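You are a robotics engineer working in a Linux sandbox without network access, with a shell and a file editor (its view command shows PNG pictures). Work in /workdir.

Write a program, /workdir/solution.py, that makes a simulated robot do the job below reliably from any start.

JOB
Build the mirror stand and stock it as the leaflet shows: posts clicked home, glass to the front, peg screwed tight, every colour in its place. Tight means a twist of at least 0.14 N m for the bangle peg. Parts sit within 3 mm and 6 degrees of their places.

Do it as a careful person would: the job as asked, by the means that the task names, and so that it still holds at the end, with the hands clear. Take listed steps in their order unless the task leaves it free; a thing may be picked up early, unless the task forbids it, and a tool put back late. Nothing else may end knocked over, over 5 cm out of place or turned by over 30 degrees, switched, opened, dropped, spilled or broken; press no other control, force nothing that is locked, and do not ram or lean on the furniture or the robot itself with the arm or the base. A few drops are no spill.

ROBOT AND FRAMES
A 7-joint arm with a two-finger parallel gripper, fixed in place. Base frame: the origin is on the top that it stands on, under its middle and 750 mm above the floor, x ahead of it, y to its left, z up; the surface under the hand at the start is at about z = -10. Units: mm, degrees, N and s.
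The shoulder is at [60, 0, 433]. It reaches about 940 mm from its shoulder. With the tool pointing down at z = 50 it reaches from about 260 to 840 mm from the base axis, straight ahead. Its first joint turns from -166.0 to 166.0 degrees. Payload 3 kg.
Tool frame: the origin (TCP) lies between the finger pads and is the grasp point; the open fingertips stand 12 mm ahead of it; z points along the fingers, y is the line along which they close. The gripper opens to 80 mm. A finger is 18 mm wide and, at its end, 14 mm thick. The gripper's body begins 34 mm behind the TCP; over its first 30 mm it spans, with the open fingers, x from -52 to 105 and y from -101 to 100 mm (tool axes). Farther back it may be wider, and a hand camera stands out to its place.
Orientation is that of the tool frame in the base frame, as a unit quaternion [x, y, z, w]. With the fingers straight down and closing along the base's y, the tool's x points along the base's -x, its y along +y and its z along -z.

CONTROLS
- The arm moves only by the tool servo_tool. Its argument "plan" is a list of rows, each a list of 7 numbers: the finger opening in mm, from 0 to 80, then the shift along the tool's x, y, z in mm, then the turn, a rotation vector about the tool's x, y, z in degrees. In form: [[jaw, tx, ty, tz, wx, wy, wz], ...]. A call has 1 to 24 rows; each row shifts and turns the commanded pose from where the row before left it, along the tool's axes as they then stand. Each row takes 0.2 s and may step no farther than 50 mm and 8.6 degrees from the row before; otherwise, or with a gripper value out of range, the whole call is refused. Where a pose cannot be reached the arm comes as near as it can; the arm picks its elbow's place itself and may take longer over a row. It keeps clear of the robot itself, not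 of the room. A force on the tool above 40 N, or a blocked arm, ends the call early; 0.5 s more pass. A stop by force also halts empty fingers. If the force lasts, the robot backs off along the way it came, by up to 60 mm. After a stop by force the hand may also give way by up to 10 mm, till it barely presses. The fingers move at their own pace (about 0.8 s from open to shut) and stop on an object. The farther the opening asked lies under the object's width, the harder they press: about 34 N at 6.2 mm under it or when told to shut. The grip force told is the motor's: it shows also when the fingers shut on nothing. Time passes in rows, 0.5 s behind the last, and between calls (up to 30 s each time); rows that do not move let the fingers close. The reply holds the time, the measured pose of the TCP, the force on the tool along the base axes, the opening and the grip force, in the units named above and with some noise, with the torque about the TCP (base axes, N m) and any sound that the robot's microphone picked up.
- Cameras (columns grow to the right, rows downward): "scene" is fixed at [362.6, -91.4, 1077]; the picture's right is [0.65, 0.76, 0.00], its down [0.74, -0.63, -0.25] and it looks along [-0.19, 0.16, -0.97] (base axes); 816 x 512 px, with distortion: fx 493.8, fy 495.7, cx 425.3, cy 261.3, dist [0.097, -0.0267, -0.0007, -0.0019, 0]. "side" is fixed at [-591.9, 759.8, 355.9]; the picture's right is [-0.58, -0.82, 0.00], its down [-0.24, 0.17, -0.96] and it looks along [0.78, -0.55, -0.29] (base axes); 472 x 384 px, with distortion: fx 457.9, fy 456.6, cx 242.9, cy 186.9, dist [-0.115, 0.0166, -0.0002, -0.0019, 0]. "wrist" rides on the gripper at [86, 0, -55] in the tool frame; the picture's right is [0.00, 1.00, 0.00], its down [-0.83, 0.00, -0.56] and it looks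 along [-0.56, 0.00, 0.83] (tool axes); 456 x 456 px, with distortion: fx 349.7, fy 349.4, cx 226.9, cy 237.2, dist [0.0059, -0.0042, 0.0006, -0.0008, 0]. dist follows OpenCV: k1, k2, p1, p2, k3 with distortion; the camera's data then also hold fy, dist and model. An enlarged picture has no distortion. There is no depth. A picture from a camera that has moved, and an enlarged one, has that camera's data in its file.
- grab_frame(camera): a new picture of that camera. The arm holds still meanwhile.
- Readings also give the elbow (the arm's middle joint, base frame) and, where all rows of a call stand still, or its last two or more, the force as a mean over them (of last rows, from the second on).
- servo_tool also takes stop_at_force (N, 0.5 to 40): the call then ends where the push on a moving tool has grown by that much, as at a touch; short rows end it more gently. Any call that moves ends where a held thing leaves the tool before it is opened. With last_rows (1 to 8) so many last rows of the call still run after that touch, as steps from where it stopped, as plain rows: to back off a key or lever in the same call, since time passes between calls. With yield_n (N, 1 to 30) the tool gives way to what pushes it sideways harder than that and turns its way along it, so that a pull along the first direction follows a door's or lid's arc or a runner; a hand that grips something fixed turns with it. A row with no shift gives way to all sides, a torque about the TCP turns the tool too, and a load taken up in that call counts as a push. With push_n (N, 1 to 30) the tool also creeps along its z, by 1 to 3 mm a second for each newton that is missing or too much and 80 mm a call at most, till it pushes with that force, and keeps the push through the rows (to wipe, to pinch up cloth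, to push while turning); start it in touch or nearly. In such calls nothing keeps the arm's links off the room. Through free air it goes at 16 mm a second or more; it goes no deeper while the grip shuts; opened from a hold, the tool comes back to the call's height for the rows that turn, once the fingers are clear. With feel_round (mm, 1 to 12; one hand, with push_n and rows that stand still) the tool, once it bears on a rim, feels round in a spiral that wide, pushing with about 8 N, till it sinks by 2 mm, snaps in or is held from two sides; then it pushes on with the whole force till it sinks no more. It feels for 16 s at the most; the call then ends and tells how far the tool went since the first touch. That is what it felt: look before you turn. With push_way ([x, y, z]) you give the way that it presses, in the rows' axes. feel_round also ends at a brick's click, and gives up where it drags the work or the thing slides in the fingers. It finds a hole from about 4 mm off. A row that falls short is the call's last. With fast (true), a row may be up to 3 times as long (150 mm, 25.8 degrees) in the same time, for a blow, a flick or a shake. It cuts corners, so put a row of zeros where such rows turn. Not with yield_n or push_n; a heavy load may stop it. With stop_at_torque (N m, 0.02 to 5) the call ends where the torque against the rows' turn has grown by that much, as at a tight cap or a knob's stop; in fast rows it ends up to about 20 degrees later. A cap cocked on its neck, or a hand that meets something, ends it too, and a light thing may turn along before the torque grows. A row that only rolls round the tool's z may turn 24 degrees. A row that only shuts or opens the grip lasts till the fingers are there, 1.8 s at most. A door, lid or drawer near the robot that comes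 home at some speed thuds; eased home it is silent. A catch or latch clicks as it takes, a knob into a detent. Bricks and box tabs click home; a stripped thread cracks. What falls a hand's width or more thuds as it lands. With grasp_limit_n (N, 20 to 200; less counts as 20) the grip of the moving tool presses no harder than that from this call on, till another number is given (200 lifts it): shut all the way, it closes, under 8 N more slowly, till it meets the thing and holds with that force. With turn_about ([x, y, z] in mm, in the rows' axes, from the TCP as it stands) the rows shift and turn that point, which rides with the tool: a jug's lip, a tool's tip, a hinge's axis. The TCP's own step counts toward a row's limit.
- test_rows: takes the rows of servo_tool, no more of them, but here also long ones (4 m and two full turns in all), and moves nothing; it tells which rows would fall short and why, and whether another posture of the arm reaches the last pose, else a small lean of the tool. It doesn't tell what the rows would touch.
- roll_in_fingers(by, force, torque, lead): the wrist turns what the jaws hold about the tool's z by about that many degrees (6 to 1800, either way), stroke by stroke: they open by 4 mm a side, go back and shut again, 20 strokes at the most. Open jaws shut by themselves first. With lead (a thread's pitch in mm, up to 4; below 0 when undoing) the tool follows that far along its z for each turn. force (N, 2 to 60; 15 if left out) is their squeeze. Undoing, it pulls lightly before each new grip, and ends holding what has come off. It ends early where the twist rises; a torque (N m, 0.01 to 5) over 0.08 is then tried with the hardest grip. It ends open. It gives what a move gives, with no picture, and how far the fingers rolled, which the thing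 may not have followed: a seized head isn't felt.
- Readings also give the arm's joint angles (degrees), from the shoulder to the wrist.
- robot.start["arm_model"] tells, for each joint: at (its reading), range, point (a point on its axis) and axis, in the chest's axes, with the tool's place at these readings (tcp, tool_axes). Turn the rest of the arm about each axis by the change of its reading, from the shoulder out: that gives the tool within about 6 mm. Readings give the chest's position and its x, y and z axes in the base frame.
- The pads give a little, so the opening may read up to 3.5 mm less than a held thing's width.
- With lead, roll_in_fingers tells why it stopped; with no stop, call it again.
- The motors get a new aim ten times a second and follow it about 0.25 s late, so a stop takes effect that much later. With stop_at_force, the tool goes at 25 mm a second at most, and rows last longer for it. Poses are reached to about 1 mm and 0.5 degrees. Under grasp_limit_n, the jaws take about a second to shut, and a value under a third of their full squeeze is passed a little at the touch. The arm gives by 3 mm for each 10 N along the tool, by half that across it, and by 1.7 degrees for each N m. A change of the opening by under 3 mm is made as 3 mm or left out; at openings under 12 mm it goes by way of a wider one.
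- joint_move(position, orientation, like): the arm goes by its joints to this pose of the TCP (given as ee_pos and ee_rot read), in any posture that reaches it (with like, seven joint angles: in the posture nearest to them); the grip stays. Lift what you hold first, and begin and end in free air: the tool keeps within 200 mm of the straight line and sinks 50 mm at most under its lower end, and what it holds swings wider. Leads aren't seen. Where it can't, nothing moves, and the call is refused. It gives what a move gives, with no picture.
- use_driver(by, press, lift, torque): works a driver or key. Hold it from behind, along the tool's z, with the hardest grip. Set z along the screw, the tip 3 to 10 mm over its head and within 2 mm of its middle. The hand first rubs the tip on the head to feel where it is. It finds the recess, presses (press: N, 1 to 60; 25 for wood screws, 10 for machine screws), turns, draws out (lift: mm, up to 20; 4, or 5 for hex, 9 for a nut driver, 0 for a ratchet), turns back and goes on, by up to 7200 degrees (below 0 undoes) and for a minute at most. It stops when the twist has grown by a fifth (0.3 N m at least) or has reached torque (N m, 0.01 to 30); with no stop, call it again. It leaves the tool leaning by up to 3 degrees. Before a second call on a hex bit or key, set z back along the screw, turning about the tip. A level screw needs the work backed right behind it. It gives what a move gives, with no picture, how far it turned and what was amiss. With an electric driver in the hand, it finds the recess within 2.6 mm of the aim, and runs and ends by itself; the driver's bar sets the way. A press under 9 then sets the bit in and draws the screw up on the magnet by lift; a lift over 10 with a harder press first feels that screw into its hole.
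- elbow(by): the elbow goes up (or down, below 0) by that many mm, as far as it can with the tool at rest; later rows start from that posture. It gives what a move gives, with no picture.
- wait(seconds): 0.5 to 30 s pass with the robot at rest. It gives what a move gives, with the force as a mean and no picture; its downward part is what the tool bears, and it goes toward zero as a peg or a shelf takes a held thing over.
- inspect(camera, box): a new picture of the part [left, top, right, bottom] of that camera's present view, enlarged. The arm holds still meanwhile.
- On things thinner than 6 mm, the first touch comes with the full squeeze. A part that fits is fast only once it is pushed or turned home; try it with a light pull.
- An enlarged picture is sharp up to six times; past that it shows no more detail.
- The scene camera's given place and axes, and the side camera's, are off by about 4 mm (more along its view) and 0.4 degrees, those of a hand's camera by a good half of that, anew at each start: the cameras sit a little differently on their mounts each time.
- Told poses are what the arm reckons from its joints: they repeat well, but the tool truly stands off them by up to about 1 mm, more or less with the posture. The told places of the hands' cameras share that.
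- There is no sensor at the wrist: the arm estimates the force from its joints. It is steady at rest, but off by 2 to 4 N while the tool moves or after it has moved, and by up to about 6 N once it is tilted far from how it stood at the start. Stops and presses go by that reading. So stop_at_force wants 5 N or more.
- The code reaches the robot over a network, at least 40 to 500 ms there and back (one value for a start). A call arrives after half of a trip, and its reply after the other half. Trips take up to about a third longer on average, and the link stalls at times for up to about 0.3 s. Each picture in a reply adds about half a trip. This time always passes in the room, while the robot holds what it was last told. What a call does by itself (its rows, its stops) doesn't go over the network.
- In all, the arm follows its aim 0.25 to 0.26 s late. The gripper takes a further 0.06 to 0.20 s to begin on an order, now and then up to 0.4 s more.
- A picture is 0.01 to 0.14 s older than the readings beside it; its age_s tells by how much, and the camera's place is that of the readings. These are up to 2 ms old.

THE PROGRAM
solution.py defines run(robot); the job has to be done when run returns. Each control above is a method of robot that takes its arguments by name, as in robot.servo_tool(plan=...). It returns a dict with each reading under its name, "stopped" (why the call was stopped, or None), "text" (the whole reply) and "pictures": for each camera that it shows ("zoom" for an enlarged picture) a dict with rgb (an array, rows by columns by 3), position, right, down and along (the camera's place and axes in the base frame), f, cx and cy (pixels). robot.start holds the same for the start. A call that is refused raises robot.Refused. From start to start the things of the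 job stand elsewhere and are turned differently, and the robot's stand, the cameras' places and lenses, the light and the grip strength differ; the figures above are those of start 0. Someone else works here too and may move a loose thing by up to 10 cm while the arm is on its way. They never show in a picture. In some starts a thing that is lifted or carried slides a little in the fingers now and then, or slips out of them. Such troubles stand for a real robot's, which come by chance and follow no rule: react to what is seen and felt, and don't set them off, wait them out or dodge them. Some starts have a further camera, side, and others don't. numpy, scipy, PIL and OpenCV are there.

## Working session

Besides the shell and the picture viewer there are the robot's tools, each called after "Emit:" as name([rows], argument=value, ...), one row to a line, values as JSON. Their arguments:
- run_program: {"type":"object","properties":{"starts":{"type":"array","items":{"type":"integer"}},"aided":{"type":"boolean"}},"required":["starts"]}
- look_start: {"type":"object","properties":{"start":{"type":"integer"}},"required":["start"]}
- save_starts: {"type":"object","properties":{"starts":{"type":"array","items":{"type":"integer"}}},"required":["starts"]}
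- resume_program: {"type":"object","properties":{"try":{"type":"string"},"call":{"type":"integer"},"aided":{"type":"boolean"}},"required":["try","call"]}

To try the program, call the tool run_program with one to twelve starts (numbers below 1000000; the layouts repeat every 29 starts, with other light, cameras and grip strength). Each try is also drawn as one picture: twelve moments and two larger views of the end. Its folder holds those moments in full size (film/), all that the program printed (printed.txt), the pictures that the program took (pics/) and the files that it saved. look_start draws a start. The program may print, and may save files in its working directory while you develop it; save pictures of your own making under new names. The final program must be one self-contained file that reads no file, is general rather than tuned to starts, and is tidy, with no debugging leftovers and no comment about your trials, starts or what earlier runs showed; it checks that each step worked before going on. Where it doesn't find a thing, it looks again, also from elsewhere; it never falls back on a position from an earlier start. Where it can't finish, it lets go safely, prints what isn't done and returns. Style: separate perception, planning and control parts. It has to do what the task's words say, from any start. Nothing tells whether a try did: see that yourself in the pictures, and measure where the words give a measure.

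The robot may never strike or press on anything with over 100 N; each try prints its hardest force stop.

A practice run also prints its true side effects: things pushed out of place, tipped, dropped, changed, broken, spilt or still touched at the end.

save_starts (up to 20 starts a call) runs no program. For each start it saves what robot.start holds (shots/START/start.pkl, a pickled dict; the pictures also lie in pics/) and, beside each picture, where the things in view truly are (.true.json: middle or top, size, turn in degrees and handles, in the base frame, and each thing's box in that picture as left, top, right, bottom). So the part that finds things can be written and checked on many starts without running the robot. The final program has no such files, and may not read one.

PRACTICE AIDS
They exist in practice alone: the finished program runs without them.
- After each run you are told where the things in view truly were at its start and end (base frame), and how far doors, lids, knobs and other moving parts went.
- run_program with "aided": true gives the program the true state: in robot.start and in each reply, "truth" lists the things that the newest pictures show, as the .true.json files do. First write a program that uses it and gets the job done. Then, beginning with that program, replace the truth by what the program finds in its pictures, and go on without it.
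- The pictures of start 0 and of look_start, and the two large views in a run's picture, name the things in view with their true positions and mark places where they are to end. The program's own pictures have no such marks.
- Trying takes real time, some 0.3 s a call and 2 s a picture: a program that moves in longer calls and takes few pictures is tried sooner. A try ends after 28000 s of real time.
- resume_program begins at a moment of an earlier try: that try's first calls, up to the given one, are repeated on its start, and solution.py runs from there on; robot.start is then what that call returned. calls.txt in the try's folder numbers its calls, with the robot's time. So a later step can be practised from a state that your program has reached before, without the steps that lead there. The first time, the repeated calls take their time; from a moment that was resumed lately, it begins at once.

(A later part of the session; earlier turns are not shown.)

```bash
cd /workdir/dev && cat parts/64_hand.py
```

```text
TIGHT, SCREW_TWIST = 0.14, 0.33  # N m
PUSH, SCREW_GRIP = 12.0, 26.0  # N
RING = np.array([pose(yaw=a)[:3, 0] for a in (0, 180, 60, 240, 120, 300)])
PROBES = (np.vstack([(0, 0, 0), 1.3 * RING]),  # level offsets at which a seat is tried; x runs along the pads
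          np.vstack([(0, 0, 0), 2.6 * RING[:2], 4.4 * RING[:2], 2.6 * RING[2:], 6.2 * RING[:2]]))


class Fitter:
    """Takes parts and fits them into their seats."""

    def __init__(self, arm, world, scout):
        self.arm, self.world, self.scout = arm, world, scout
        self.part = self.grasp = None  # the part in the hand and how it is held
        self.origin = None  # the seat that it was taken from

    def hold(self, part, grasp):
        self.part, self.grasp = part, grasp
        self.scout.load = Boxes() if part is None else part.kind.shape.boxes.at(inv(grasp.T))

    def travel_to(self, tool, station):
        self.scout.target = station.tool
        q = solve_joints(tool[None], station.q, 40)[0]
        if np.isnan(q).any():
            q = postures(tool, self.world.obstacles())[0][0]
        if np.isnan(q).any():
            raise Setback("the arm does not reach there")
        self.scout.travel(q, [blend(tool, station.tool, t) for t in (0.33, 0.67, 1)])

    def has_dropped(self):
        """Whether the part has left the fingers; it then counts as lost below the hand."""
        if self.part is None or self.arm.width > min(self.grasp.width - 3, 6):
            return False
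        print(f"The {self.part.name} has slipped out of the hand.")
        self.part.last_place = self.arm.tool[:3, 3]
        self.hold(None, None)
        self.arm.set_jaw(14)
        return True

    def check_grip(self):
        if self.has_dropped():
            raise Moved("the hand is empty")

    def reach_in(self, goal):
        """Brings the empty fingers to a pose, trying aside where they land on a rim; tells whether they got there."""
        arm, back = self.arm, unit((self.arm.tool - goal)[:3, 3])
        arm.move(shifted(goal, 24 * back), step=5, stop_at_force=9)
        for aside in (0, 0, 0.9, -0.9, 1.8, -1.8):
            away = max(apart(arm.tool, goal)[0], 16)
            for distance in (away + 7, away + 4.5, away + 2):
                arm.move(shifted(goal @ pose(aside), distance * back))
            stopped = arm.move(goal @ pose(aside), step=3, stop_at_force=9)
            log('at grasp', stopped, (inv(goal) @ arm.tool)[:3, 3], rotvec(inv(goal) @ arm.tool))
            if not stopped or apart(arm.tool, goal)[0] <= 2 + abs(aside):
                return True
        return False

    def pick(self, part, take):
        arm = self.arm
        self.travel_to(take.clear, take)
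        arm.set_jaw(take.opening)
        planned = part.T
        if not self.scout.check(part):
            self.world.mishaps.append(take.tool)
            raise Moved(f"the {part.name} is not where it was")
        goal = part.kind.aligned(part.T, planned) @ take.grasp.T
        if max(np.divide(apart(goal, planned @ take.grasp.T), (3, 4))) > 1:
            raise Moved(f"the {part.name} has shifted")
        if apart(arm.tool, take.clear)[0] > 10:
            self.travel_to(take.clear, take)
            arm.set_jaw(take.opening)
        arm.move(shifted(goal, take.clear[:3, 3] - take.tool[:3, 3]))
        blocked = not self.reach_in(goal)
        if not blocked:
            arm.set_jaw(0)
            log('grip', arm.width, take.grasp.width, arm.reading['grip_force'], arm.force)
        if blocked or not -4.5 < arm.width - take.grasp.width < 3:
            arm.set_jaw(take.opening)
            arm.move(take.clear, step=12)
            part.lose()
            raise Setback(f"the fingers did not get hold of the {part.name}")
        miss = inv(goal) @ arm.tool  # the closing fingers put right what is missed across them
        miss = twist([miss[0, 3], 0, miss[2, 3], 0, rotvec(miss)[1], 0])
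        self.hold(part, Grasp(take.grasp.T @ miss, take.grasp.width))
        self.origin, part.T, part.taken = present_seat(self.world, part, part.T), None, True
        self.lift()

    def lift(self):
        """Lifts the held part clear of where it was, and farther if it has slid down in the fingers."""
        self.arm.nudge((self.origin.entry + HOVER) * UP, step=10)
        self.check_grip()
        grasp = self.look_at_held(0.6)
        slid, swung = apart(grasp.T, self.grasp.T)
        if slid > 5 and swung < 4:
            log('SLID AT LIFT', slid)
            self.hold(self.part, grasp)
            self.arm.nudge(slid * UP, step=10)
            self.check_grip()

    def look_at_held(self, least):
        """How the part sits in the fingers, if a look shows that well enough."""
        kind, held = self.part.kind, inv(self.grasp.T)
        view = self.arm.look(kind.shape.boxes.at(self.arm.tool @ held).corners(), 14)
        held, score = fit_in_hand(view, kind, held)
        log('held', score, (held @ self.grasp.T)[:3, 3], rotvec(held @ self.grasp.T))
        keep('held', view=view, name=self.part.name, T=held, T0=inv(self.grasp.T), solids=self.world.solids())
        return Grasp(inv(held), self.grasp.width) if score > least else self.grasp

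    def bring(self, give, seat):
        """Carries the held part over a seat and looks at both; gives the station and the tool's goal."""
        world, part, watch = self.world, self.part, seat.final
        for _ in range(4):
            self.travel_to(raised(give.tool, seat.entry + HOVER - give.height), give)
            self.check_grip()
            if watch:
                watch = self.scout.track_board(part)
                seat = world.seat(part)
            before = self.grasp
            self.hold(part, self.look_at_held(0.3))
            if apart(self.grasp.T, before.T)[1] > 25 and seat.final:
                break
            goal = part.kind.aligned(seat.T, give.tool @ inv(self.grasp.T)) @ self.grasp.T
            if max(np.divide(apart(raised(goal, seat.entry + HOVER), self.arm.tool), (4, 2.5))) < 1:
                return give, goal
            give = plan_release(world, part, self.grasp, seat)
            if give is None:
                break
        raise Setback(f"the {part.name} cannot be put there as it is held")

    def sink(self, goal, height, step):
        """Pushes down toward a height over the goal for as long as the part gives; tells how high it ends."""
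        before, above = np.inf, (self.arm.tool - goal)[2, 3]
        while above > height + 1 and above < before - 0.5:
            self.check_grip()
            self.arm.nudge((height - above) * UP, step=step, stop_at_force=PUSH)
            before, above = above, (self.arm.tool - goal)[2, 3]
            log('sink', bool(self.arm.reading['stopped']), self.arm.tool[:3, 3] - goal[:3, 3], self.arm.force)
        return above

    def insert(self, goal, seat, height, offsets):
        """Brings the held part into its seat, trying aside where it lands on the rim; tells whether it went in."""
        arm, foot = self.arm, inv(self.grasp.T)[:3, 3]
        for offset in apply(pose(yaw=yaw_of(goal, 1) - 90), offsets):
            past = pose(yaw=-0.8 * np.sign(yaw_of(inv(goal) @ arm.tool)))  # the wrist stops short of small turns
            if arm.move(raised(goal, seat.entry + 8) @ past, stop_at_force=PUSH + 3):
                break
            arm.move(raised(goal, seat.entry + 6))
            lean = (goal - arm.tool)[:3, :3] @ foot * (1, 1, 0)
            arm.move(shifted(goal, offset + lean + (seat.entry + 3) * UP))
            log('above', arm.tool[:3, 3] - goal[:3, 3] - lean, rotvec(arm.tool @ inv(goal)), arm.force)
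            inside = max(height, seat.entry - 7)
            if (self.sink(goal, inside, 1.3) < max(inside + 1.5, seat.entry - 4)
                    and self.sink(goal, max(height, min(inside, 3)), 2.5) < max(height + 2.5, seat.entry - 13, 9)):
                return True
        arm.move(raised(goal, seat.entry + HOVER))
        return False

    def press(self, force):
        missing = force - max(0, self.arm.force[2] - 2)
        self.arm.nudge(-UP * (7 + 0.35 * force), step=0.8, stop_at_force=max(5.0, missing))

    def put(self, give, seat):
        arm, part = self.arm, self.part
        for offsets in PROBES:
            give, goal = self.bring(give, seat)
            arm.sounds = ""
            if self.insert(goal, seat, give.height, offsets):
                break
        else:
            raise Setback(f"the {part.name} does not go into its place")
        if not give.height:
            self.press(seat.press)
            if part.kind is POST and seat.final and not arm.sounds:
                self.press(seat.press + 6)
            log('pressed', arm.tool[:3, 3] - goal[:3, 3], arm.force, arm.sounds)
        self.check_grip()
        fast = self.screw() if seat.threaded else part.kind is not POST or bool(arm.sounds)
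        arm.set_jaw(give.opening, grasp_limit_n=200)
        part.T = goal @ inv(self.grasp.T)
        self.hold(None, None)
        arm.nudge(give.clear[:3, 3] - give.tool[:3, 3], step=12)
        if seat.final:
            self.confirm(part, fast)
        else:
            self.scout.check(part)

    def confirm(self, part, fast):
        """Looks whether a part sits in its place; it is done if it has also been made fast."""
        self.scout.track_board(part)
        seat = self.world.seat(part)
        part.T = seat.T
        if not self.scout.check(part, None if part.kind is BANGLE else seat):
            raise Setback(f"the {part.name} is not in its place")
        off, angle = part.kind.misfit(part.T, seat.T)
        part.placed = fast and (seat.threaded or (off < (2.3 if part.kind is BANGLE else 3) and angle < 4))
        log('placed', part.name, part.placed, off, angle)
        if part.placed:
            part.T = seat.T

    def press_home(self, part):
        """Presses on a part that has entered its seat; it is done if its top is then where it belongs."""
        arm, seat = self.arm, self.world.seat(part)
        station = plan_press(self.world, apply(part.T, (0, 0, part.kind.height)))
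        if station is not None:
            self.travel_to(station.clear, station)
            arm.set_jaw(0)
            arm.move(raised(station.tool, 3), step=4, stop_at_force=PUSH)
            home = raised(station.tool, (seat.T - part.T)[2, 3] - TIPTOE)
            self.sink(home, 1, 1.0)
            self.press(seat.press)
            log('pressed home', (arm.tool - home)[2, 3])
            if abs(arm.tool - home)[2, 3] < 2.4:
                part.T, part.placed = seat.T, True
            arm.move(station.clear, step=12)

    def screw_home(self, part):
        """Takes hold of the peg where it stands on its stud and screws it tight."""
        arm, seat = self.arm, self.world.seat(part)
        station = min(giving_stations(self.world, part, seat, part.kind.grasps), key=lambda s: s.cost, default=None)
        if station is not None:
            self.travel_to(station.clear, station)
            arm.set_jaw(56)
            arm.move(raised(station.tool, 2), step=4, stop_at_force=PUSH)
            arm.set_jaw(0)
            fast = self.screw()
            arm.set_jaw(56, grasp_limit_n=200)
            arm.nudge(UP * BACK, step=12)
            self.confirm(part, fast)

    def shove(self, by):
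        """Moves the hand on stroke by stroke, for as long as what it pushes gives way."""
        arm, start, way = self.arm, self.arm.tool, unit(by)
        for _ in range(3 + int(norm(by) / 24)):
            left = norm(by) - (arm.tool - start)[:3, 3] @ way
            if left < 1.5 or norm(arm.force) > 30:
                return
            arm.nudge(min(left, 36) * way, step=1.6, stop_at_force=20)

    def heave(self, by):
        """Pushes a heavy thing in short strokes that rise, so that the fingers do not wedge it against the table."""
        arm, start, way = self.arm, self.arm.tool, unit(by)
        up = start[:3, 2] / start[2, 2]
        for _ in range(2 + int(norm(by) / 4)):
            arm.nudge(11 * way + 7 * up, step=1.4, stop_at_force=20)
            gone = (arm.tool - start)[:3, 3]
            if (gone - gone[2] * up) @ way > norm(by) - 3:
                return
            arm.nudge(-7 * way)
            arm.nudge(1.5 * way - (gone[2] + 0.5) * up, step=2.5, stop_at_force=9)

    def slide(self, slide):
        """Slides a thing along and looks where it is then; gives the shift that it made."""
        arm, station, before = self.arm, slide.station, slide.T[:3, 3].copy()
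        self.travel_to(station.clear, station)
        arm.set_jaw(station.opening)
        if self.reach_in(station.tool):
            arm.set_jaw(station.opening if slide.play.any() else 0)
            (self.heave if slide.T is self.world.board else self.shove)(slide.play + slide.by)
            log('slid', (arm.tool - station.tool)[:3, 3], slide.by, slide.play, arm.force, arm.width)
            share = norm((arm.tool - station.tool)[:3, 3] - slide.play) / norm(slide.by)
            self.world.slide(slide.T, slide.motion(share))
            arm.set_jaw(station.opening)
            arm.nudge(-0.7 * slide.play)
        else:
            self.world.mishaps.append(station.tool)
        arm.nudge(station.clear[:3, 3] - station.tool[:3, 3], step=12)
        if slide.T is self.world.board:
            self.scout.find_board()
        else:
            self.scout.review(self.scout.look_over(slide.T[:3, 3]))
        return slide.T[:3, 3] - before

    def set_down(self):
        """Gets the hand empty: the part goes back to where it was, or to another free place."""
        world, part = self.world, self.part
        for seat in [self.origin] + resting_places(world, part, self.origin.T):
            give = plan_release(world, part, self.grasp, seat)
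            try:
                if give is not None:
                    self.put(give, seat)
            except Setback as setback:
                print("Setback:", setback)
            if self.part is None:
                return
        self.arm.nudge(UP * (world.table - self.arm.tool[2, 3]), step=3, stop_at_force=8)
        self.arm.set_jaw(np.clip(self.arm.width + 7, 14, 80), grasp_limit_n=200)
        self.hold(None, None)
        self.arm.nudge(UP * BACK, step=12)

    def screw(self):
        """Turns the peg stroke by stroke; tells whether it got tight.

        A stroke is firm if enough twist falls away when the fingers open.  That reading is noisy,
        so before the thread's full length is run it takes several firm strokes in a row.
        """
        arm = self.arm
        start, turned, firm = arm.tool, 0.0, 0
        low, high = roll_range(start, arm.joints, self.world.obstacles())
        log('range', low, high)
        while turned < 360 * (STUD_TURNS + 3) and high > low:
            begin = yaw_of(inv(start) @ arm.tool)
            end = start @ pose(z=STUD_PITCH * min((turned + high - begin) / 360, STUD_TURNS), yaw=high)
            stopped = arm.move(end, stop_at_torque=SCREW_TWIST, grasp_limit_n=SCREW_GRIP)
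            if stopped:
                arm.move(arm.tool @ pose(yaw=1.5))
            turned += max(yaw_of(inv(start) @ arm.tool) - begin, 5)
            twisting = arm.reading["torque"][2]
            arm.set_jaw(52)
            log('stroke', turned, twisting, twisting - arm.reading["torque"][2], arm.tool[:3, 3] - start[:3, 3])
            firm = firm + 1 if twisting - arm.reading["torque"][2] > 1.4 * TIGHT else 0
            if firm > 3 or (firm and turned > 360 * STUD_TURNS + (0 if stopped else 20)):
                return True
            arm.move(end @ pose(yaw=low - high))
            arm.set_jaw(0)
        return False
```

```bash
cd /workdir/dev && cat parts/20_kit.py
```

```text
# ============================================================== the kit's shapes


# Each colour is a stretch in the plane of log(red / green) and log(green / blue), as against
# white: its two ends and its width, then its least and greatest log brightness.
COLOURS = {
    "red": ((0.75, 0.12), (1.6, -0.2), 0.17, -3, 1), "pink": ((0.45, -0.02), (0.52, -0.22), 0.075, -0.9, 1),
    "orange": ((0.5, 0.35), (0.64, 0.95), 0.06, -0.95, 1), "purple": ((0.32, -0.3), (0.52, -0.85), 0.09, -3, -0.2),
    "teal": ((-0.2, 0.1), (-1.0, -0.03), 0.1, -3, 1), "yellow": ((0.2, 0.58), (0.22, 1.4), 0.06, -3, 1),
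    "gold": ((0.33, 0.55), (0.45, 1.35), 0.08, -3, 1), "walnut": ((0.27, 0.18), (0.42, 0.45), 0.045, -3, -0.35),
    "bristle": ((0.2, 0.1), (0.28, 0.18), 0.04, -1.4, -0.15), "bamboo": ((0.2, 0.31), (0.26, 0.41), 0.04, -1.6, 0.1),
    "cream": ((0.055, 0.085), (0.12, 0.17), 0.03, -1.1, 1), "white": ((0.0, 0.0), (0.07, 0.06), 0.04, -0.7, 1),
    "black": ((0.02, -0.03), (0.1, 0.07), 0.07, -5, -0.7)}
OWN = "own"  # stands for the colour that a part's name gives
CREAM = {np.inf: "cream"}


class Shape:
    """What is known of a rigid thing: its edges, the boxes that it fills and its colours."""

    def __init__(self, edges, boxes=Boxes(), profile=None):
        self.edges, self.boxes = edges, boxes
        self.profile = None if profile is None else np.array(profile, float)
        self.heart, self.spots, self.bands, self.band_axis = edges.points.mean(0), np.zeros((0, 3)), {}, 2

    def painted(self, heart, bands, axis=2, spots=None):
        """The shape with colours that each reach up to a level along an axis; the plainest shows round its heart."""
        if spots is None:
            corners = self.boxes.corners()
            spots = np.random.default_rng(0).uniform(corners.min(0), corners.max(0), (900, 3))
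            spots[::3] = heart + 9 * np.random.default_rng(0).uniform(-1, 1, (300, 3))
            spots = spots[self.boxes.grown(-2.3).distance(spots) == 0][:60]
        self.heart, self.spots, self.bands, self.band_axis = np.array(heart, float), np.array(spots, float), bands, axis
        return self

    def colours_at(self, points, own):
        names = np.array([own if name == OWN else name for name in self.bands.values()])
        return names[np.searchsorted(list(self.bands), points[:, self.band_axis])]

    def visible(self, eye):
        """The edge samples that an eye, given in the shape's frame, can see."""
        rows = self.edges.facing(eye)
        if self.profile is None:
            return rows[~self.boxes.grown(-1.0).hide(rows[:, :3], eye)]
        ray = rows[:, None, :3] + unit(eye - rows[:, None, :3]) * np.arange(2.0, 120, 3)[:, None]
        radius = np.interp(ray[..., 2], self.profile[:, 1], self.profile[:, 0], 0, 0)
        return rows[~(norm(ray[..., :2]) < radius - 0.4).any(1)]

    def hidden(self, T, eye, blinds):
        """The share of the shape at a pose that some boxes hide from an eye."""
        return blinds.hide(apply(T, self.edges.points[::1 + len(self.edges.points) // 30]), eye).mean()

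    @classmethod
    def turned(cls, profile, drums, step=3.0, soft=()):
        boxes = sum((Boxes.drum(*drum) for drum in drums), Boxes())
        return cls(Edges.lathe(profile, step, soft), boxes, profile)


# The board's frame lies in the middle of its top: x to the right, y to the back.
BOARD_HALF, BOARD_THICKNESS = (170, 75), 21.0
MORTISES = ((-88, 55), (88, 55))
STUD = (125, -25)
STUD_HEIGHT, STUD_COLLAR, STUD_PITCH, STUD_TURNS = 13.0, 1.5, 1.15, 3
HOLDER_POCKET = (-135, -22)
RACK_POCKET = (-32, -35)
WELLS = {"teal nail polish": (62, -48), "yellow nail polish": (62, 0)}
POCKET_DEPTH = 11.0
SOCKETS = {"red lipstick": -49.5, "pink lipstick": -16.5, "orange lipstick": 16.5, "purple lipstick": 49.5}
SOCKET_DEPTH = 24.0
BRUSH_HOLES = {"black powder brush": 20, "white blusher brush": -20}
BRUSH_HOLE_DEPTH = 41.0
TENON, POST_TOP, PIN_TOP = 12.0, 138.0, 148.0
CHAMFER = 0.7

# A tray's frame lies in the middle of its floor, turned about like the board's.
TRAY_HALF = (115, 135)
TRAY_FLOOR, TRAY_RIM = 6.0, 4.0
POST_STANDS = ((0, -5), (-60, -5))
MIRROR_STAND = (0, 95)
RAIL_STAND = (0, -90, 8)
BRUSH_STANDS = {"black powder brush": (-75, 90), "white blusher brush": (-20, 90)}
POST_STAND_HEIGHT, MIRROR_STAND_HEIGHT, BRUSH_STAND_HEIGHT = 24.0, 32.0, 32.0

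# The leaflet's frame lies in the middle of its lower edge, z up along the sheet.
LEAFLET_PLACE = pose(0, 160, -BOARD_THICKNESS) @ turn(x=-30)  # about, in the board's frame
LEAFLET_SIZE = (420, 302)
LEAFLET_PANEL = (57, 194.5, 18.4, 78.4)  # the brown picture of the board from above


def board_shape():
    edges = Edges.rectangle(170, 75, 0, trim=14, step=6)
    holes = Edges.rectangle(68.3, 18.35, 0, hole=True).at(pose(*RACK_POCKET))
    holes += Edges.rectangle(18.35, 40.3, 0, hole=True).at(pose(*HOLDER_POCKET))
    for xy in MORTISES:
        holes += Edges.rectangle(6.15, 9.15, 0, hole=True, step=1.5).at(pose(*xy))
    for xy in WELLS.values():
        holes += Edges.circle(14.3, 0, step=2.5).at(pose(*xy))
    (x, y), z = RACK_POCKET, (-BOARD_THICKNESS, 0)
    boxes = Boxes.spans((-170, 170, y + 18.3, 75, *z), (-170, 170, -75, y - 18.3, *z), (-170, x - 68.3, -75, 75, *z),
                        (x + 68.3, 170, -75, 75, *z), (-170, 170, -75, 75, -BOARD_THICKNESS, -POCKET_DEPTH))
    return Shape(edges + holes.at(pose(z=-CHAMFER)), boxes + Boxes.drum(4, 0, STUD_HEIGHT, *STUD))


def tray_shape(fittings):
    x, y = TRAY_HALF
    edges = Edges.rectangle(x, y, TRAY_RIM, trim=14, step=6) + Edges.rectangle(x, y, -TRAY_FLOOR, -UP, trim=14, step=6)
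    spans = [(-x, x, -y, y, -TRAY_FLOOR, 0)]
    for s in (-1, 1):
        spans += [(s * x, s * (x - 4.5), -y + 4, y - 4, 0, TRAY_RIM),
                  (-x + 4, x - 4, s * y, s * (y - 4.5), 0, TRAY_RIM)]
    spans += [(cx - hx, cx + hx, cy - hy, cy + hy, 0, h) for cx, cy, hx, hy, h in fittings]
    spots = [(a * (x - 4), b * (y - 4), 0) for a in np.linspace(-1, 1, 7) for b in np.linspace(-1, 1, 7)]
    return Shape(edges.outline(), Boxes.spans(*spans)).painted((0, 0, 0), {np.inf: "bamboo"}, spots=spots)


def leaflet_shape():
    w, h = LEAFLET_SIZE[0] / 2, LEAFLET_SIZE[1]
    front, edges = (0, -1, 0), Edges()
    for (x0, x1, z0, z1), step in (((-w, w, 5, h), 30), (LEAFLET_PANEL, 4)):
        corners = [(x0, 0, z0), (x1, 0, z0), (x1, 0, z1), (x0, 0, z1), (x0, 0, z0)]
        edges = sum((Edges.line(a, b, front, front, step, trim=5) for a, b in zip(corners, corners[1:])), edges)
    spots = [(x, 0, z) for x in range(62, 191, 16) for z in (22, 62, 72, 108)]
    shape = Shape(edges, Boxes.spans((-w, w, 0, 6, 0, h), (-w + 30, w - 30, 0, 130, 0, h - 60)))
    return shape.painted((126, 0, 65), {80: "walnut", np.inf: "white"}, spots=spots)


def post_shape():
    edges = Edges.lathe([(3.35, POST_TOP - 2), (3.35, PIN_TOP - 3.5), (2.05, PIN_TOP - 0.2)], 1.5, soft=(1,))
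    edges += Edges.block(6, 9, 0, TENON - 1).rounded(0.8)
    boxes = Boxes.spans((-5.5, 5.5, -8.5, 8.5, 0, POST_TOP - 2), (-3.5, 3.5, -3.5, 3.5, POST_TOP - 4, PIN_TOP))
    for s in (-1, 1):
        edges += Edges.block(10.8, 3.7, TENON - 0.6, POST_TOP - 1.3, 2.5).rounded(1.7).at(pose(y=s * 7.25))
        boxes += Boxes.spans((-11, 11, s * 3.4, s * 11, TENON, POST_TOP))
    return Shape(edges, boxes).painted((0, 0, 74), {POST_TOP + 0.5: "walnut", np.inf: "gold"})


def block_shape(hx, hy, h, rounding, step, extra=Edges()):
    return Shape(Edges.block(hx, hy, 0, h, step).rounded(rounding) + extra, Boxes.spans((-hx, hx, -hy, hy, 0, h)))


def copies(edges, places):
    return sum((edges.at(pose(*xy)) for xy in places), Edges())


def rack_shape():
    sockets = copies(Edges.rectangle(9.8, 9.8, 28 - CHAMFER, hole=True), [(x, 0) for x in SOCKETS.values()])
    shape = block_shape(68, 18, 28, 1.5, 4, sockets)
    walls = [(x - 6.7, x + 6.7) for x in (-33, 0, 33)] + [(-68, -59.3), (59.3, 68)]
    shape.boxes = Boxes.spans((-68, 68, 9.8, 18, 0, 28), (-68, 68, -18, -9.8, 0, 28),
                              *[(*x, -18, 18, 0, 28) for x in walls])
    return shape.painted((0, 0, 24), CREAM)


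def bangle_shape():
    edges = Edges.circle(27, 16, step=2.5) + Edges.circle(30, 16, n2=(1, 0), step=2.5).rounded(1.4)
    boxes = Boxes([pose(yaw=a) @ pose(28, 0, 8) for a in range(0, 360, 30)], [(2, 8, 8)] * 12)
    return Shape(edges, boxes)


def brush_shape(head):
    profile = [(4.4, 0), (6.55, 4), (6.55, 71.5), (7.1, 89), (head - 0.2, 111), (0.8 * head, 120.3)]
    drums = [(6.7, 0, 91), ((7 + head) / 2, 91, 102), (head - 1, 102, 117), (0.8 * head, 117, 122)]
    shape = Shape.turned(profile, drums, 2.5, soft=(1, 4))
    shape = shape.painted((0, 0, 109), {71: OWN, 89: "gold", np.inf: "bristle"})
    shape.spots[1::2] = np.outer(4 + np.arange(len(shape.spots) // 2) * 25 % 64, UP)
    return shape


def peg_shape():
    shape = Shape.turned([(20, 0), (20, 40), (17, 48), (10, 52)], [(20, 0, 47), (14, 47, 52)], soft=(1, 2, 3))
    shape.edges += Edges.circle(5, 0, (0, -1), (0, -1), 2)
    return shape.painted((0, 0, 26), CREAM)


def holder_shape():
    holes = copies(Edges.circle(6.9, 45 - CHAMFER, step=1.5), [(0, y) for y in BRUSH_HOLES.values()])
    return block_shape(18, 40, 45, 1.5, 3, holes).painted((0, 0, 30), CREAM)


def rail_shape():
    holes = copies(Edges.circle(3.7, 12, step=1.2), [(x, 0) for x, _ in MORTISES])
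    return block_shape(102, 11, 12, 1.2, 5, holes).painted((0, 0, 6), {np.inf: "walnut"})


def mirror_shape():
    return block_shape(82, 3, 124, 0.5, 4).painted((0, 0, 62), {-2.9: "glass", np.inf: "cream"}, axis=1)


def lipstick_shape():
    shape = block_shape(9.5, 9.5, 72, 1.5, 2.5, Edges.rectangle(9.4, 9.4, 24, step=2.5, trim=2))
    return shape.painted((0, 0, 64), {24: "gold", np.inf: OWN})


def polish_shape():
    profile = [(10.5, 0), (13.8, 3.1), (13.9, 29), (8, 35.7), (7, 66)]
    shape = Shape.turned(profile, [(14, 0, 33), (7.5, 33, 66)], 2.5, (1,))
    return shape.painted((0, 0, 22), {36: OWN, np.inf: "white"})


def finger_marks():
    """The edges of the open fingers' pads, in the tool's frame."""
    x, tip, heel, side = 8.8, 9.55, -5.4, (1, 0, 0)
    edges = Edges()
    for s in (-1, 1):
        for a, b in (((x, 41, tip), (x, 49, tip)), ((x, 41, heel), (x, 47, heel)), ((-x, 41, heel), (-x, 47, heel)),
                     ((x, 49.15, 9), (x, 49.15, -5)), ((-7, 48.2, heel), (6, 48.2, heel))):
            edges += Edges.line(np.multiply(a, (1, s, 1)), np.multiply(b, (1, s, 1)), side, side, 0.4, trim=0.5)
    return Shape(edges)


BOARD = board_shape()
PARTS_TRAY = tray_shape([(*xy, 15, 15, POST_STAND_HEIGHT) for xy in POST_STANDS]
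                        + [(x, MIRROR_STAND[1], 9, 12, MIRROR_STAND_HEIGHT) for x in (-55, 55)]
                        + [(x, RAIL_STAND[1], 5, 25, RAIL_STAND[2]) for x in (-50, 50)])
STOCK_TRAY = tray_shape([(*xy, 11, 11, BRUSH_STAND_HEIGHT) for xy in BRUSH_STANDS.values()])
LEAFLET = leaflet_shape()
FINGER_MARKS = finger_marks()
ROOM = Boxes.spans((-1500, 1500, -1500, 500, -100, 0), (-1500, 1500, 370, 500, 0, 1500))  # the table and the wall

# The robot's stand and trunk in the base frame, and its hand in the tool's frame.
STAND = Boxes.spans((-196, 147, -130, 215, 70, 100)) + Boxes.drum(118, -20, 70) + Boxes.drum(28, 100, 1300, -159, 175)
TRUNK = Boxes.spans((-95, 105, -92, 92, 100, 118)) + Boxes.drum(70, 100, 240, 60, 0) + Boxes.drum(58, 240, 500, 60, 0)
GUARD = Boxes.drum(103, 100, 230, 60, 0) + Boxes.drum(90, 230, 500, 60, 0)  # the robot keeps its hand out of this
CAMERA = pose(84.9, -0.8, -54.4) @ turn(y=-34.21) @ pose(yaw=90)  # the wrist camera as told, in the tool's frame
PALM = (Boxes.spans((-14, 14, -101, 100, -40, -34), (-20, 20, -102, 101, -60, -38), (-24, 24, -104, 102, -100, -60),
                    (-53, -24, -15, 15, -100, -50), (-32, 32, -105, 92, -135, -98), (72, 106, -15, 15, -80, -47))
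        + Boxes.drum(45, -165, -98) + Boxes([pose(55, 0, -83) @ turn(y=-24)], [(36, 5, 6)]))


def finger_boxes(opening, closed=None):
    """The fingers at an opening, or all that they sweep from there to a narrower one."""
    inner, outer = (opening if closed is None else closed) / 2, opening / 2
    spans = []
    for s in (-1, 1):
        spans += [(-6.5, 6.5, s * inner, s * (outer + 14), 9, 12), (-8.8, 8.8, s * inner, s * (outer + 14), -7, 9.5),
                  (-10, 10, s * (inner + 8), s * (outer + 21), -18, -7),
                  (-11, 11, s * (inner + 8), s * (outer + 28), -34, -18)]
    return Boxes.spans(*spans)


DOWN = np.diag([-1.0, 1.0, -1.0, 1.0])
PAD_MIDDLE = 3.0  # the pads' two grooves cross this far ahead of the TCP


class Grasp:
    """A way to hold a thing: the tool's pose in the thing's frame, the width there and a cost."""

    def __init__(self, T, width, cost=0.0):
        self.T, self.width, self.cost, self.family = T, width, cost, None
        self.lean = angle_between(T[:3, 2], -UP)
        self.shaky = False  # whether the thing swings so easily that it is hard to get into a hole


def grasps(points, yaws, leans, width, roll=0, depth=PAD_MIDDLE):
    """Grasps with the hand at each yaw and leaning either way, at points (toward the camera, across, height, cost)."""
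    return [Grasp(pose(yaw=yaw) @ pose(-p[0], *p[1:3]) @ turn(x=roll) @ DOWN @ turn(y=lean) @ pose(z=-depth),
                  width, p[3] + abs(lean) / 30)
            for p in points for yaw in yaws for lean in {s * a for a in leans for s in (1, -1)}]


def by_ends(length, yaws):
    """Grasps on both ends of a thing that lies."""
    return sum((grasps([(0, 0, length / 2, 3)], yaws, (0,), length, roll) for roll in (-90, 90)), [])


def by_bristles(width):
    """Grasps on a brush's head, from above and crosswise."""
    crosswise = grasps([(0, 0, 111, 0)], ALL_ROUND, (90,), width, 0, 6)
    for roll in (-30, -15, 15, 30):
        crosswise += grasps([(0, 0, 112, 4)], ALL_ROUND, (90,), width - 1, roll, 6)
    for grasp in crosswise:
        grasp.shaky = True
    return grasps([(0, 0, 111, 0)], ALL_ROUND, (0, 60), width) + crosswise


class Kind:
    """A sort of loose part.  Its frame lies in the middle of its foot as it stands in place.

    It looks the same after a turn by symmetry (0: round), comes to rest in one of the attitudes
    on a level top, and sits as deep as stand in its holder on the tray.
    """

    def __init__(self, shape, height, symmetry, attitudes, ways_to_hold, stand=0.0):
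        self.shape, self.height, self.stand = shape, height, stand
        self.attitudes = [raised(A, -shape.edges.at(A).points[:, 2].min(initial=0)) for A in attitudes]
        clear = box_clearance(PALM, [grasp.T for grasp in ways_to_hold], shape.boxes) > 1.5
        self.grasps = list(itertools.compress(ways_to_hold, clear))
        self.round = symmetry == 0
        self.turns = range(0, 360, symmetry or 15)
        self.middle = np.array([0, 0, height / 2])
        spins = np.array([pose(yaw=a) for a in self.turns])
        for grasp in self.grasps:  # grasps that the symmetry makes alike share a family
            grasp.family = min(T.tobytes() for T in np.rint(100 * spins @ grasp.T + 0.01).astype(int))

    def aligned(self, T, like):
        """Of the poses that look the same as T, the one nearest to another."""
        D = inv(T) @ like
        yaw = np.degrees(np.arctan2(D[1, 0] - D[0, 1], D[0, 0] + D[1, 1]))
        return T @ pose(yaw=yaw if self.round else yaw - wrap(yaw, self.turns.step))

    def misfit(self, T, wanted):
        """How far a part's middle is from where it is wanted, and by what angle it is off."""
        middle = pose(*self.middle)
        return apart(T @ middle, self.aligned(wanted, T) @ middle)


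UPRIGHT, ON_SIDE, ON_BACK = pose(), turn(y=90), turn(x=90)
HALVES, CROSSWISE, QUARTERS, ALL_ROUND = (0, 180), (90, 270), (0, 90, 180, 270), range(0, 360, 15)
LEANS, FLAT = (0, 7, 14, 22, 30, 40, 50), (70, 90, 110, 130)

POST = Kind(post_shape(), PIN_TOP, 180, (ON_SIDE, ON_BACK, UPRIGHT), grasps([(0, 0, 122, 0)], HALVES, LEANS, 22)
            + grasps([(0, 0, 122, 3)], CROSSWISE, LEANS, 22)
            + grasps([(0, 0, z, 8 - z / 30) for z in np.linspace(17, 133, 7)],
                     QUARTERS, (26, 35, 50, *FLAT, 145, 154), 22, 0, 6.5),
            POST_STAND_HEIGHT)
MIRROR = Kind(mirror_shape(), 124, 360, (),
              grasps([(x, 0, z, abs(x - 15) / 10 + (z - 102) / 30) for x in (0, -15, 15, 30) for z in (102, 113)],
                     HALVES, (0, 10, 20, 25, 30, 35), 6), MIRROR_STAND_HEIGHT)
RAIL = Kind(rail_shape(), 12, 180, (UPRIGHT, ON_BACK),
            grasps([(x, 0, z, abs(x - 25) / 15 + (z - 6) / 10) for x in (0, -25, 25, -70, 70) for z in (6, 10.5)],
                   HALVES, LEANS + (56,), 22))
PEG = Kind(peg_shape(), 52, 0, (UPRIGHT, ON_SIDE), grasps([(0, 0, 30, 0)], ALL_ROUND, (0, 35, 40, 45, 50), 39)
           + grasps([(0, 0, 24, -2)], ALL_ROUND, FLAT, 39) + by_ends(52, ALL_ROUND))
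HOLDER = Kind(holder_shape(), 45, 180, (UPRIGHT, ON_SIDE, ON_BACK),
              grasps([(x, 0, z, abs(x) / 15 + (z - 28) / 12) for x in (0, -15, 15, -30, 30) for z in (28, 36, 44)],
                     CROSSWISE, LEANS + (60,), 36))
RACK = Kind(rack_shape(), 28, 180, (UPRIGHT, ON_BACK),
            grasps([(x, 0, z, abs(x) / 20 + (z - 22) / 10) for x in (0, -20, 20, -40, 40, -58, 58) for z in (22, 28)],
                   HALVES, LEANS, 36)
            + [grasp for x, wall in ((0, 13.4), (-33, 13.4), (33, 13.4), (-63.65, 8.7), (63.65, 8.7))
               for z, leans in ((22, (0,)), (28, (0, 5)), (30.5, (0, 8, 14)))
               for grasp in grasps([(0, x, z, abs(x) / 20 + (z - 22) / 3)], CROSSWISE, leans, wall)])
LIPSTICK = Kind(lipstick_shape(), 72, 90, (UPRIGHT, ON_SIDE),
                grasps([(0, 0, 50, 0), (0, 0, 62, 0.8), (0, 0, 68, 1.4)], QUARTERS, LEANS, 19) + by_ends(72, QUARTERS)
                + grasps([(0, 0, z, 6 - z / 20) for z in (10, 28, 46, 64)], QUARTERS, (35, 50) + FLAT, 19, depth=7))
POLISH = Kind(polish_shape(), 66, 0, (UPRIGHT, ON_SIDE),
              grasps([(0, 0, 52, 0), (0, 0, 57, 0.4)], ALL_ROUND, (0, 45), 14)
              + grasps([(0, 0, 57, 2.4)], ALL_ROUND, (11, 20, 32, 70, 90), 14)
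              + grasps([(0, 0, 19, 6)], ALL_ROUND, (45, 90, 130), 28) + by_ends(66, ALL_ROUND))
BANGLE = Kind(bangle_shape(), 16, 0, (UPRIGHT,),
              grasps([(0, 0, 12, 0), (0, 0, 15, 0.4), (0, 0, 20, 3)], ALL_ROUND, (0, 15, 30, 45), 60))
BY_HANDLE = (grasps([(0, 0, z, abs(z - 75) / 30) for z in (80, 65, 50)], ALL_ROUND, (45,), 13)
             + grasps([(0, 0, z, abs(z - 75) / 30 - 2) for z in range(45, 81, 7)], ALL_ROUND, (90,), 13)
             + grasps([(0, 0, 70, 0.2)], ALL_ROUND, (110, 130), 13)
             + [grasp for lean in (90, 110, 130)  # the handle's end lies so low that only the fingertips get at it
                for grasp in grasps([(0, 0, z, -z / 30) for z in (10, 20, 35)],
                                    ALL_ROUND, (lean,), 13, depth=lean / 10 - 2)])
POWDER_BRUSH = Kind(brush_shape(16), 123, 0, (turn(y=84.9), UPRIGHT), by_bristles(30) + BY_HANDLE, BRUSH_STAND_HEIGHT)
BLUSHER_BRUSH = Kind(brush_shape(11), 123, 0, (turn(y=87.6), UPRIGHT), by_bristles(20) + BY_HANDLE, BRUSH_STAND_HEIGHT)

for way in MIRROR.grasps:  # the camera should see past the mirror's end, down to its lower corner
    way.cost += 4 * (abs((way.T @ CAMERA)[0, 3]) < 90)
for way in POST.grasps + LIPSTICK.grasps + POLISH.grasps + POWDER_BRUSH.grasps + BLUSHER_BRUSH.grasps:
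    way.cost += 4 * ramp(norm((way.T @ CAMERA)[:2, 3]), 55, 20)  # and it should see slim things from their side

KINDS = {"first post": POST, "second post": POST, "mirror": MIRROR, "top rail": RAIL, "bangle peg": PEG,
         "brush holder": HOLDER, "lipstick rack": RACK, **dict.fromkeys(SOCKETS, LIPSTICK),
         **dict.fromkeys(WELLS, POLISH), "bangle": BANGLE,
         "black powder brush": POWDER_BRUSH, "white blusher brush": BLUSHER_BRUSH}


class Seat:
    """A place for a part: its pose there, how far above it starts to enter, and how far it may be left to sink."""

    def __init__(self, T, entry=0.0, sink=0.0, press=8.0, threaded=False):
        self.T, self.entry, self.sink, self.press, self.threaded = T, entry, sink, press, threaded
        self.final = False

    def on(self, board):
        seat = copy.copy(self)
        seat.T, seat.final = board @ self.T, True
        return seat


SEATS = {  # in the board's frame
    "first post": Seat(pose(*MORTISES[1], 0.5 - TENON), TENON, press=30),
    "second post": Seat(pose(*MORTISES[0], 0.5 - TENON), TENON, press=30),
    "mirror": Seat(pose(0, 55, 0.5), POST_TOP - TENON, press=12),
    "top rail": Seat(pose(0, 55, POST_TOP - TENON), PIN_TOP - POST_TOP, press=20),
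    "bangle peg": Seat(pose(*STUD, STUD_COLLAR), STUD_HEIGHT - STUD_COLLAR, threaded=True),
    "brush holder": Seat(pose(*HOLDER_POCKET, -POCKET_DEPTH), POCKET_DEPTH, 6),
    "lipstick rack": Seat(pose(*RACK_POCKET, -POCKET_DEPTH), POCKET_DEPTH, 9),
    **{name: Seat(pose(*RACK_POCKET) @ pose(x, 0, 28 - POCKET_DEPTH - SOCKET_DEPTH), SOCKET_DEPTH, 17)
       for name, x in SOCKETS.items()},
    **{name: Seat(pose(*xy, -POCKET_DEPTH), POCKET_DEPTH, 6) for name, xy in WELLS.items()},
    "bangle": Seat(pose(*STUD), 52, 12),
    **{name: Seat(pose(*HOLDER_POCKET) @ pose(0, y, 45 - POCKET_DEPTH - BRUSH_HOLE_DEPTH), BRUSH_HOLE_DEPTH, 26)
       for name, y in BRUSH_HOLES.items()}}
STEPS = (("first post", "second post"), ("mirror",), ("top rail",), ("bangle peg",), ("lipstick rack", "brush holder"),
         tuple(SOCKETS), ("yellow nail polish", "teal nail polish", "bangle"), tuple(BRUSH_HOLES))


class Part:
    def __init__(self, name):
        self.name, self.kind, self.colour = name, KINDS[name], name.split()[0]
        self.T = None  # where it is, if known and not in the hand
        self.last_place = None  # round where to look for it otherwise
        self.taken = self.placed = False
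        self.missed_at = []  # places where a close look did not show it

    def credit(self, T):
        """How far a sighting is to be believed."""
        return 0.75 ** sum(norm(apply(T, self.kind.middle) - place) < 25 for place in self.missed_at)

    def lose(self):
        self.last_place, self.T, self.placed = self.middle, None, False

    @property
    def middle(self):
        return apply(self.T, self.kind.middle)


class World:
    """Where everything is, as far as it has been seen."""

    def __init__(self):
        self.room = self.board = self.parts_tray = self.stock_tray = self.leaflet = None
        self.parts = {name: Part(name) for name in KINDS}
        self.mishaps = []  # tool poses at which something did not work

    @property
    def table(self):
        return self.board[2, 3] - BOARD_THICKNESS

    def seat(self, part):
        return SEATS[part.name].on(self.board)

    def depth_in_seat(self, part, T):
        """How far a part at T has entered its seat; 0 if it is elsewhere."""
        seat = self.seat(part)
        off = apply(inv(seat.T), T[:3, 3])
        return max(0.0, seat.entry - off[2]) * (norm(off[:2]) < 4.5 and part.kind.misfit(T, seat.T)[1] < 10)

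    def stands(self, part):
        """The poses that a part would have in the stands on the trays."""
        places = {POST: POST_STANDS, RAIL: [RAIL_STAND], MIRROR: [(*MIRROR_STAND, 0, yaw) for yaw in HALVES]}
        return ([self.parts_tray @ pose(*place) for place in places.get(part.kind, ())]
                + [self.stock_tray @ pose(*xy) for xy in BRUSH_STANDS.values() if part.name in BRUSH_STANDS])

    @property
    def tops(self):
        return (self.parts_tray, TRAY_HALF), (self.stock_tray, TRAY_HALF), (self.board, BOARD_HALF)

    def floor(self, points):
        """The height of the table, tray, board or fitted block under each point."""
        z = np.full(len(points), self.table)
        blocks = [(raised(p.T, p.kind.height), p.kind.shape.edges.points[:, :2].max(0))
                  for p in self.parts.values() if p.placed and p.kind in (RACK, HOLDER)]
        for T, half in (*self.tops, *blocks):
            z[(abs(apply(inv(T), points)[:, :2]) < half).all(1)] = max(T[2, 3], self.table)
        return z

    def riders(self, T):
        """A thing's pose and, for a tray or the board, the poses of the parts on it."""
        return [T] + [part.T for top, half in self.tops if top is T for part in self.parts.values()
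                      if part.T is not None and (abs(apply(inv(T), part.middle)[:2]) < half).all()]

    def slide(self, T, motion):
        for rider in self.riders(T):
            rider[:] = motion @ rider

    @contextlib.contextmanager
    def supposing(self, T, motion):
        """The world as it would be with the thing at a pose slid along."""
        before = [(rider, rider.copy()) for rider in self.riders(T)]
        self.slide(T, motion)
        yield
        for rider, place in before:
            rider[:] = place

    @contextlib.contextmanager
    def without(self, poses):
        """The world as it would be with the things at some poses gone."""
        with contextlib.ExitStack() as stack:
            for T in poses:
                stack.enter_context(self.supposing(T, pose(z=-2000)))
            yield

    def mistrust(self, tool):
        """The cost of a tool pose for being like those that did not work."""
        return sum(4 * ramp(norm(np.divide(apart(tool, T), (60, 60))), 1, 0) for T in self.mishaps)

    def move_board(self, T):
        for part in self.parts.values():
            if part.placed:
                part.T = T @ inv(self.board) @ part.T
        self.board = T

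    def over_table(self, points):
        """Which points lie within the spread of things that stand on the table."""
        feet = [apply(T, np.array([(x, y, 0) for x in (-1, 1) for y in (-1, 1)]) * (*TRAY_HALF, 0))
                for T in (self.parts_tray, self.stock_tray, pose())]
        feet += [] if self.leaflet is None else [LEAFLET.boxes.at(self.leaflet).corners()[:8]]
        hull = cv2.convexHull(np.vstack(feet)[:, :2].astype(np.float32))
        return np.array([cv2.pointPolygonTest(hull, (float(x), float(y)), False) > 0 for x, y, _ in points])

    def fixtures(self):
        if self.board is None:
            return Boxes()
        if self.leaflet is None:
            leaflet = LEAFLET.boxes.grown((140, 35, 10)).at(self.board @ LEAFLET_PLACE)
        else:
            leaflet = LEAFLET.boxes.at(self.leaflet)
        return (ROOM.at(raised(self.room, self.table - self.room[2, 3])) + BOARD.boxes.at(self.board) + leaflet
                + PARTS_TRAY.boxes.at(self.parts_tray) + STOCK_TRAY.boxes.at(self.stock_tray))

    def assembly(self):
        """The shape of the board with what is fixed on it."""
        fixed = [(p.kind.shape, SEATS[p.name].T)
                 for p in self.parts.values() if p.placed and p.kind in (POST, RACK, HOLDER)]
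        return Shape(sum((shape.edges.at(T) for shape, T in fixed), BOARD.edges),
                     sum((shape.boxes.at(T) for shape, T in fixed), BOARD.boxes))

    def loose_on_board(self):
        loose = [p for p in self.parts.values() if p.placed and p.kind not in (POST, RACK, HOLDER)]
        return sum((p.kind.shape.boxes.at(p.T) for p in loose), Boxes())

    def solids(self, *but):
        """The boxes of the parts whose places are known."""
        known = [p for p in self.parts.values() if p.T is not None and p not in but]
        return sum((p.kind.shape.boxes.at(p.T) for p in known), Boxes())

    def haunts(self):
        """The room that the parts outside the stands may take up once someone has moved them."""
        loose = [p for p in self.parts.values()
                 if p.T is not None and not p.placed and not (p.kind.stand and p.T[2, 2] > 0.9)]
        corners = [p.kind.shape.boxes.at(p.T).corners() for p in loose]
        return Boxes.spans(*(np.column_stack([c.min(0), c.max(0)]) for c in corners)).grown((100, 100, 0))

    def obstacles(self, *but):
        return self.solids(*but) + self.fixtures()
```

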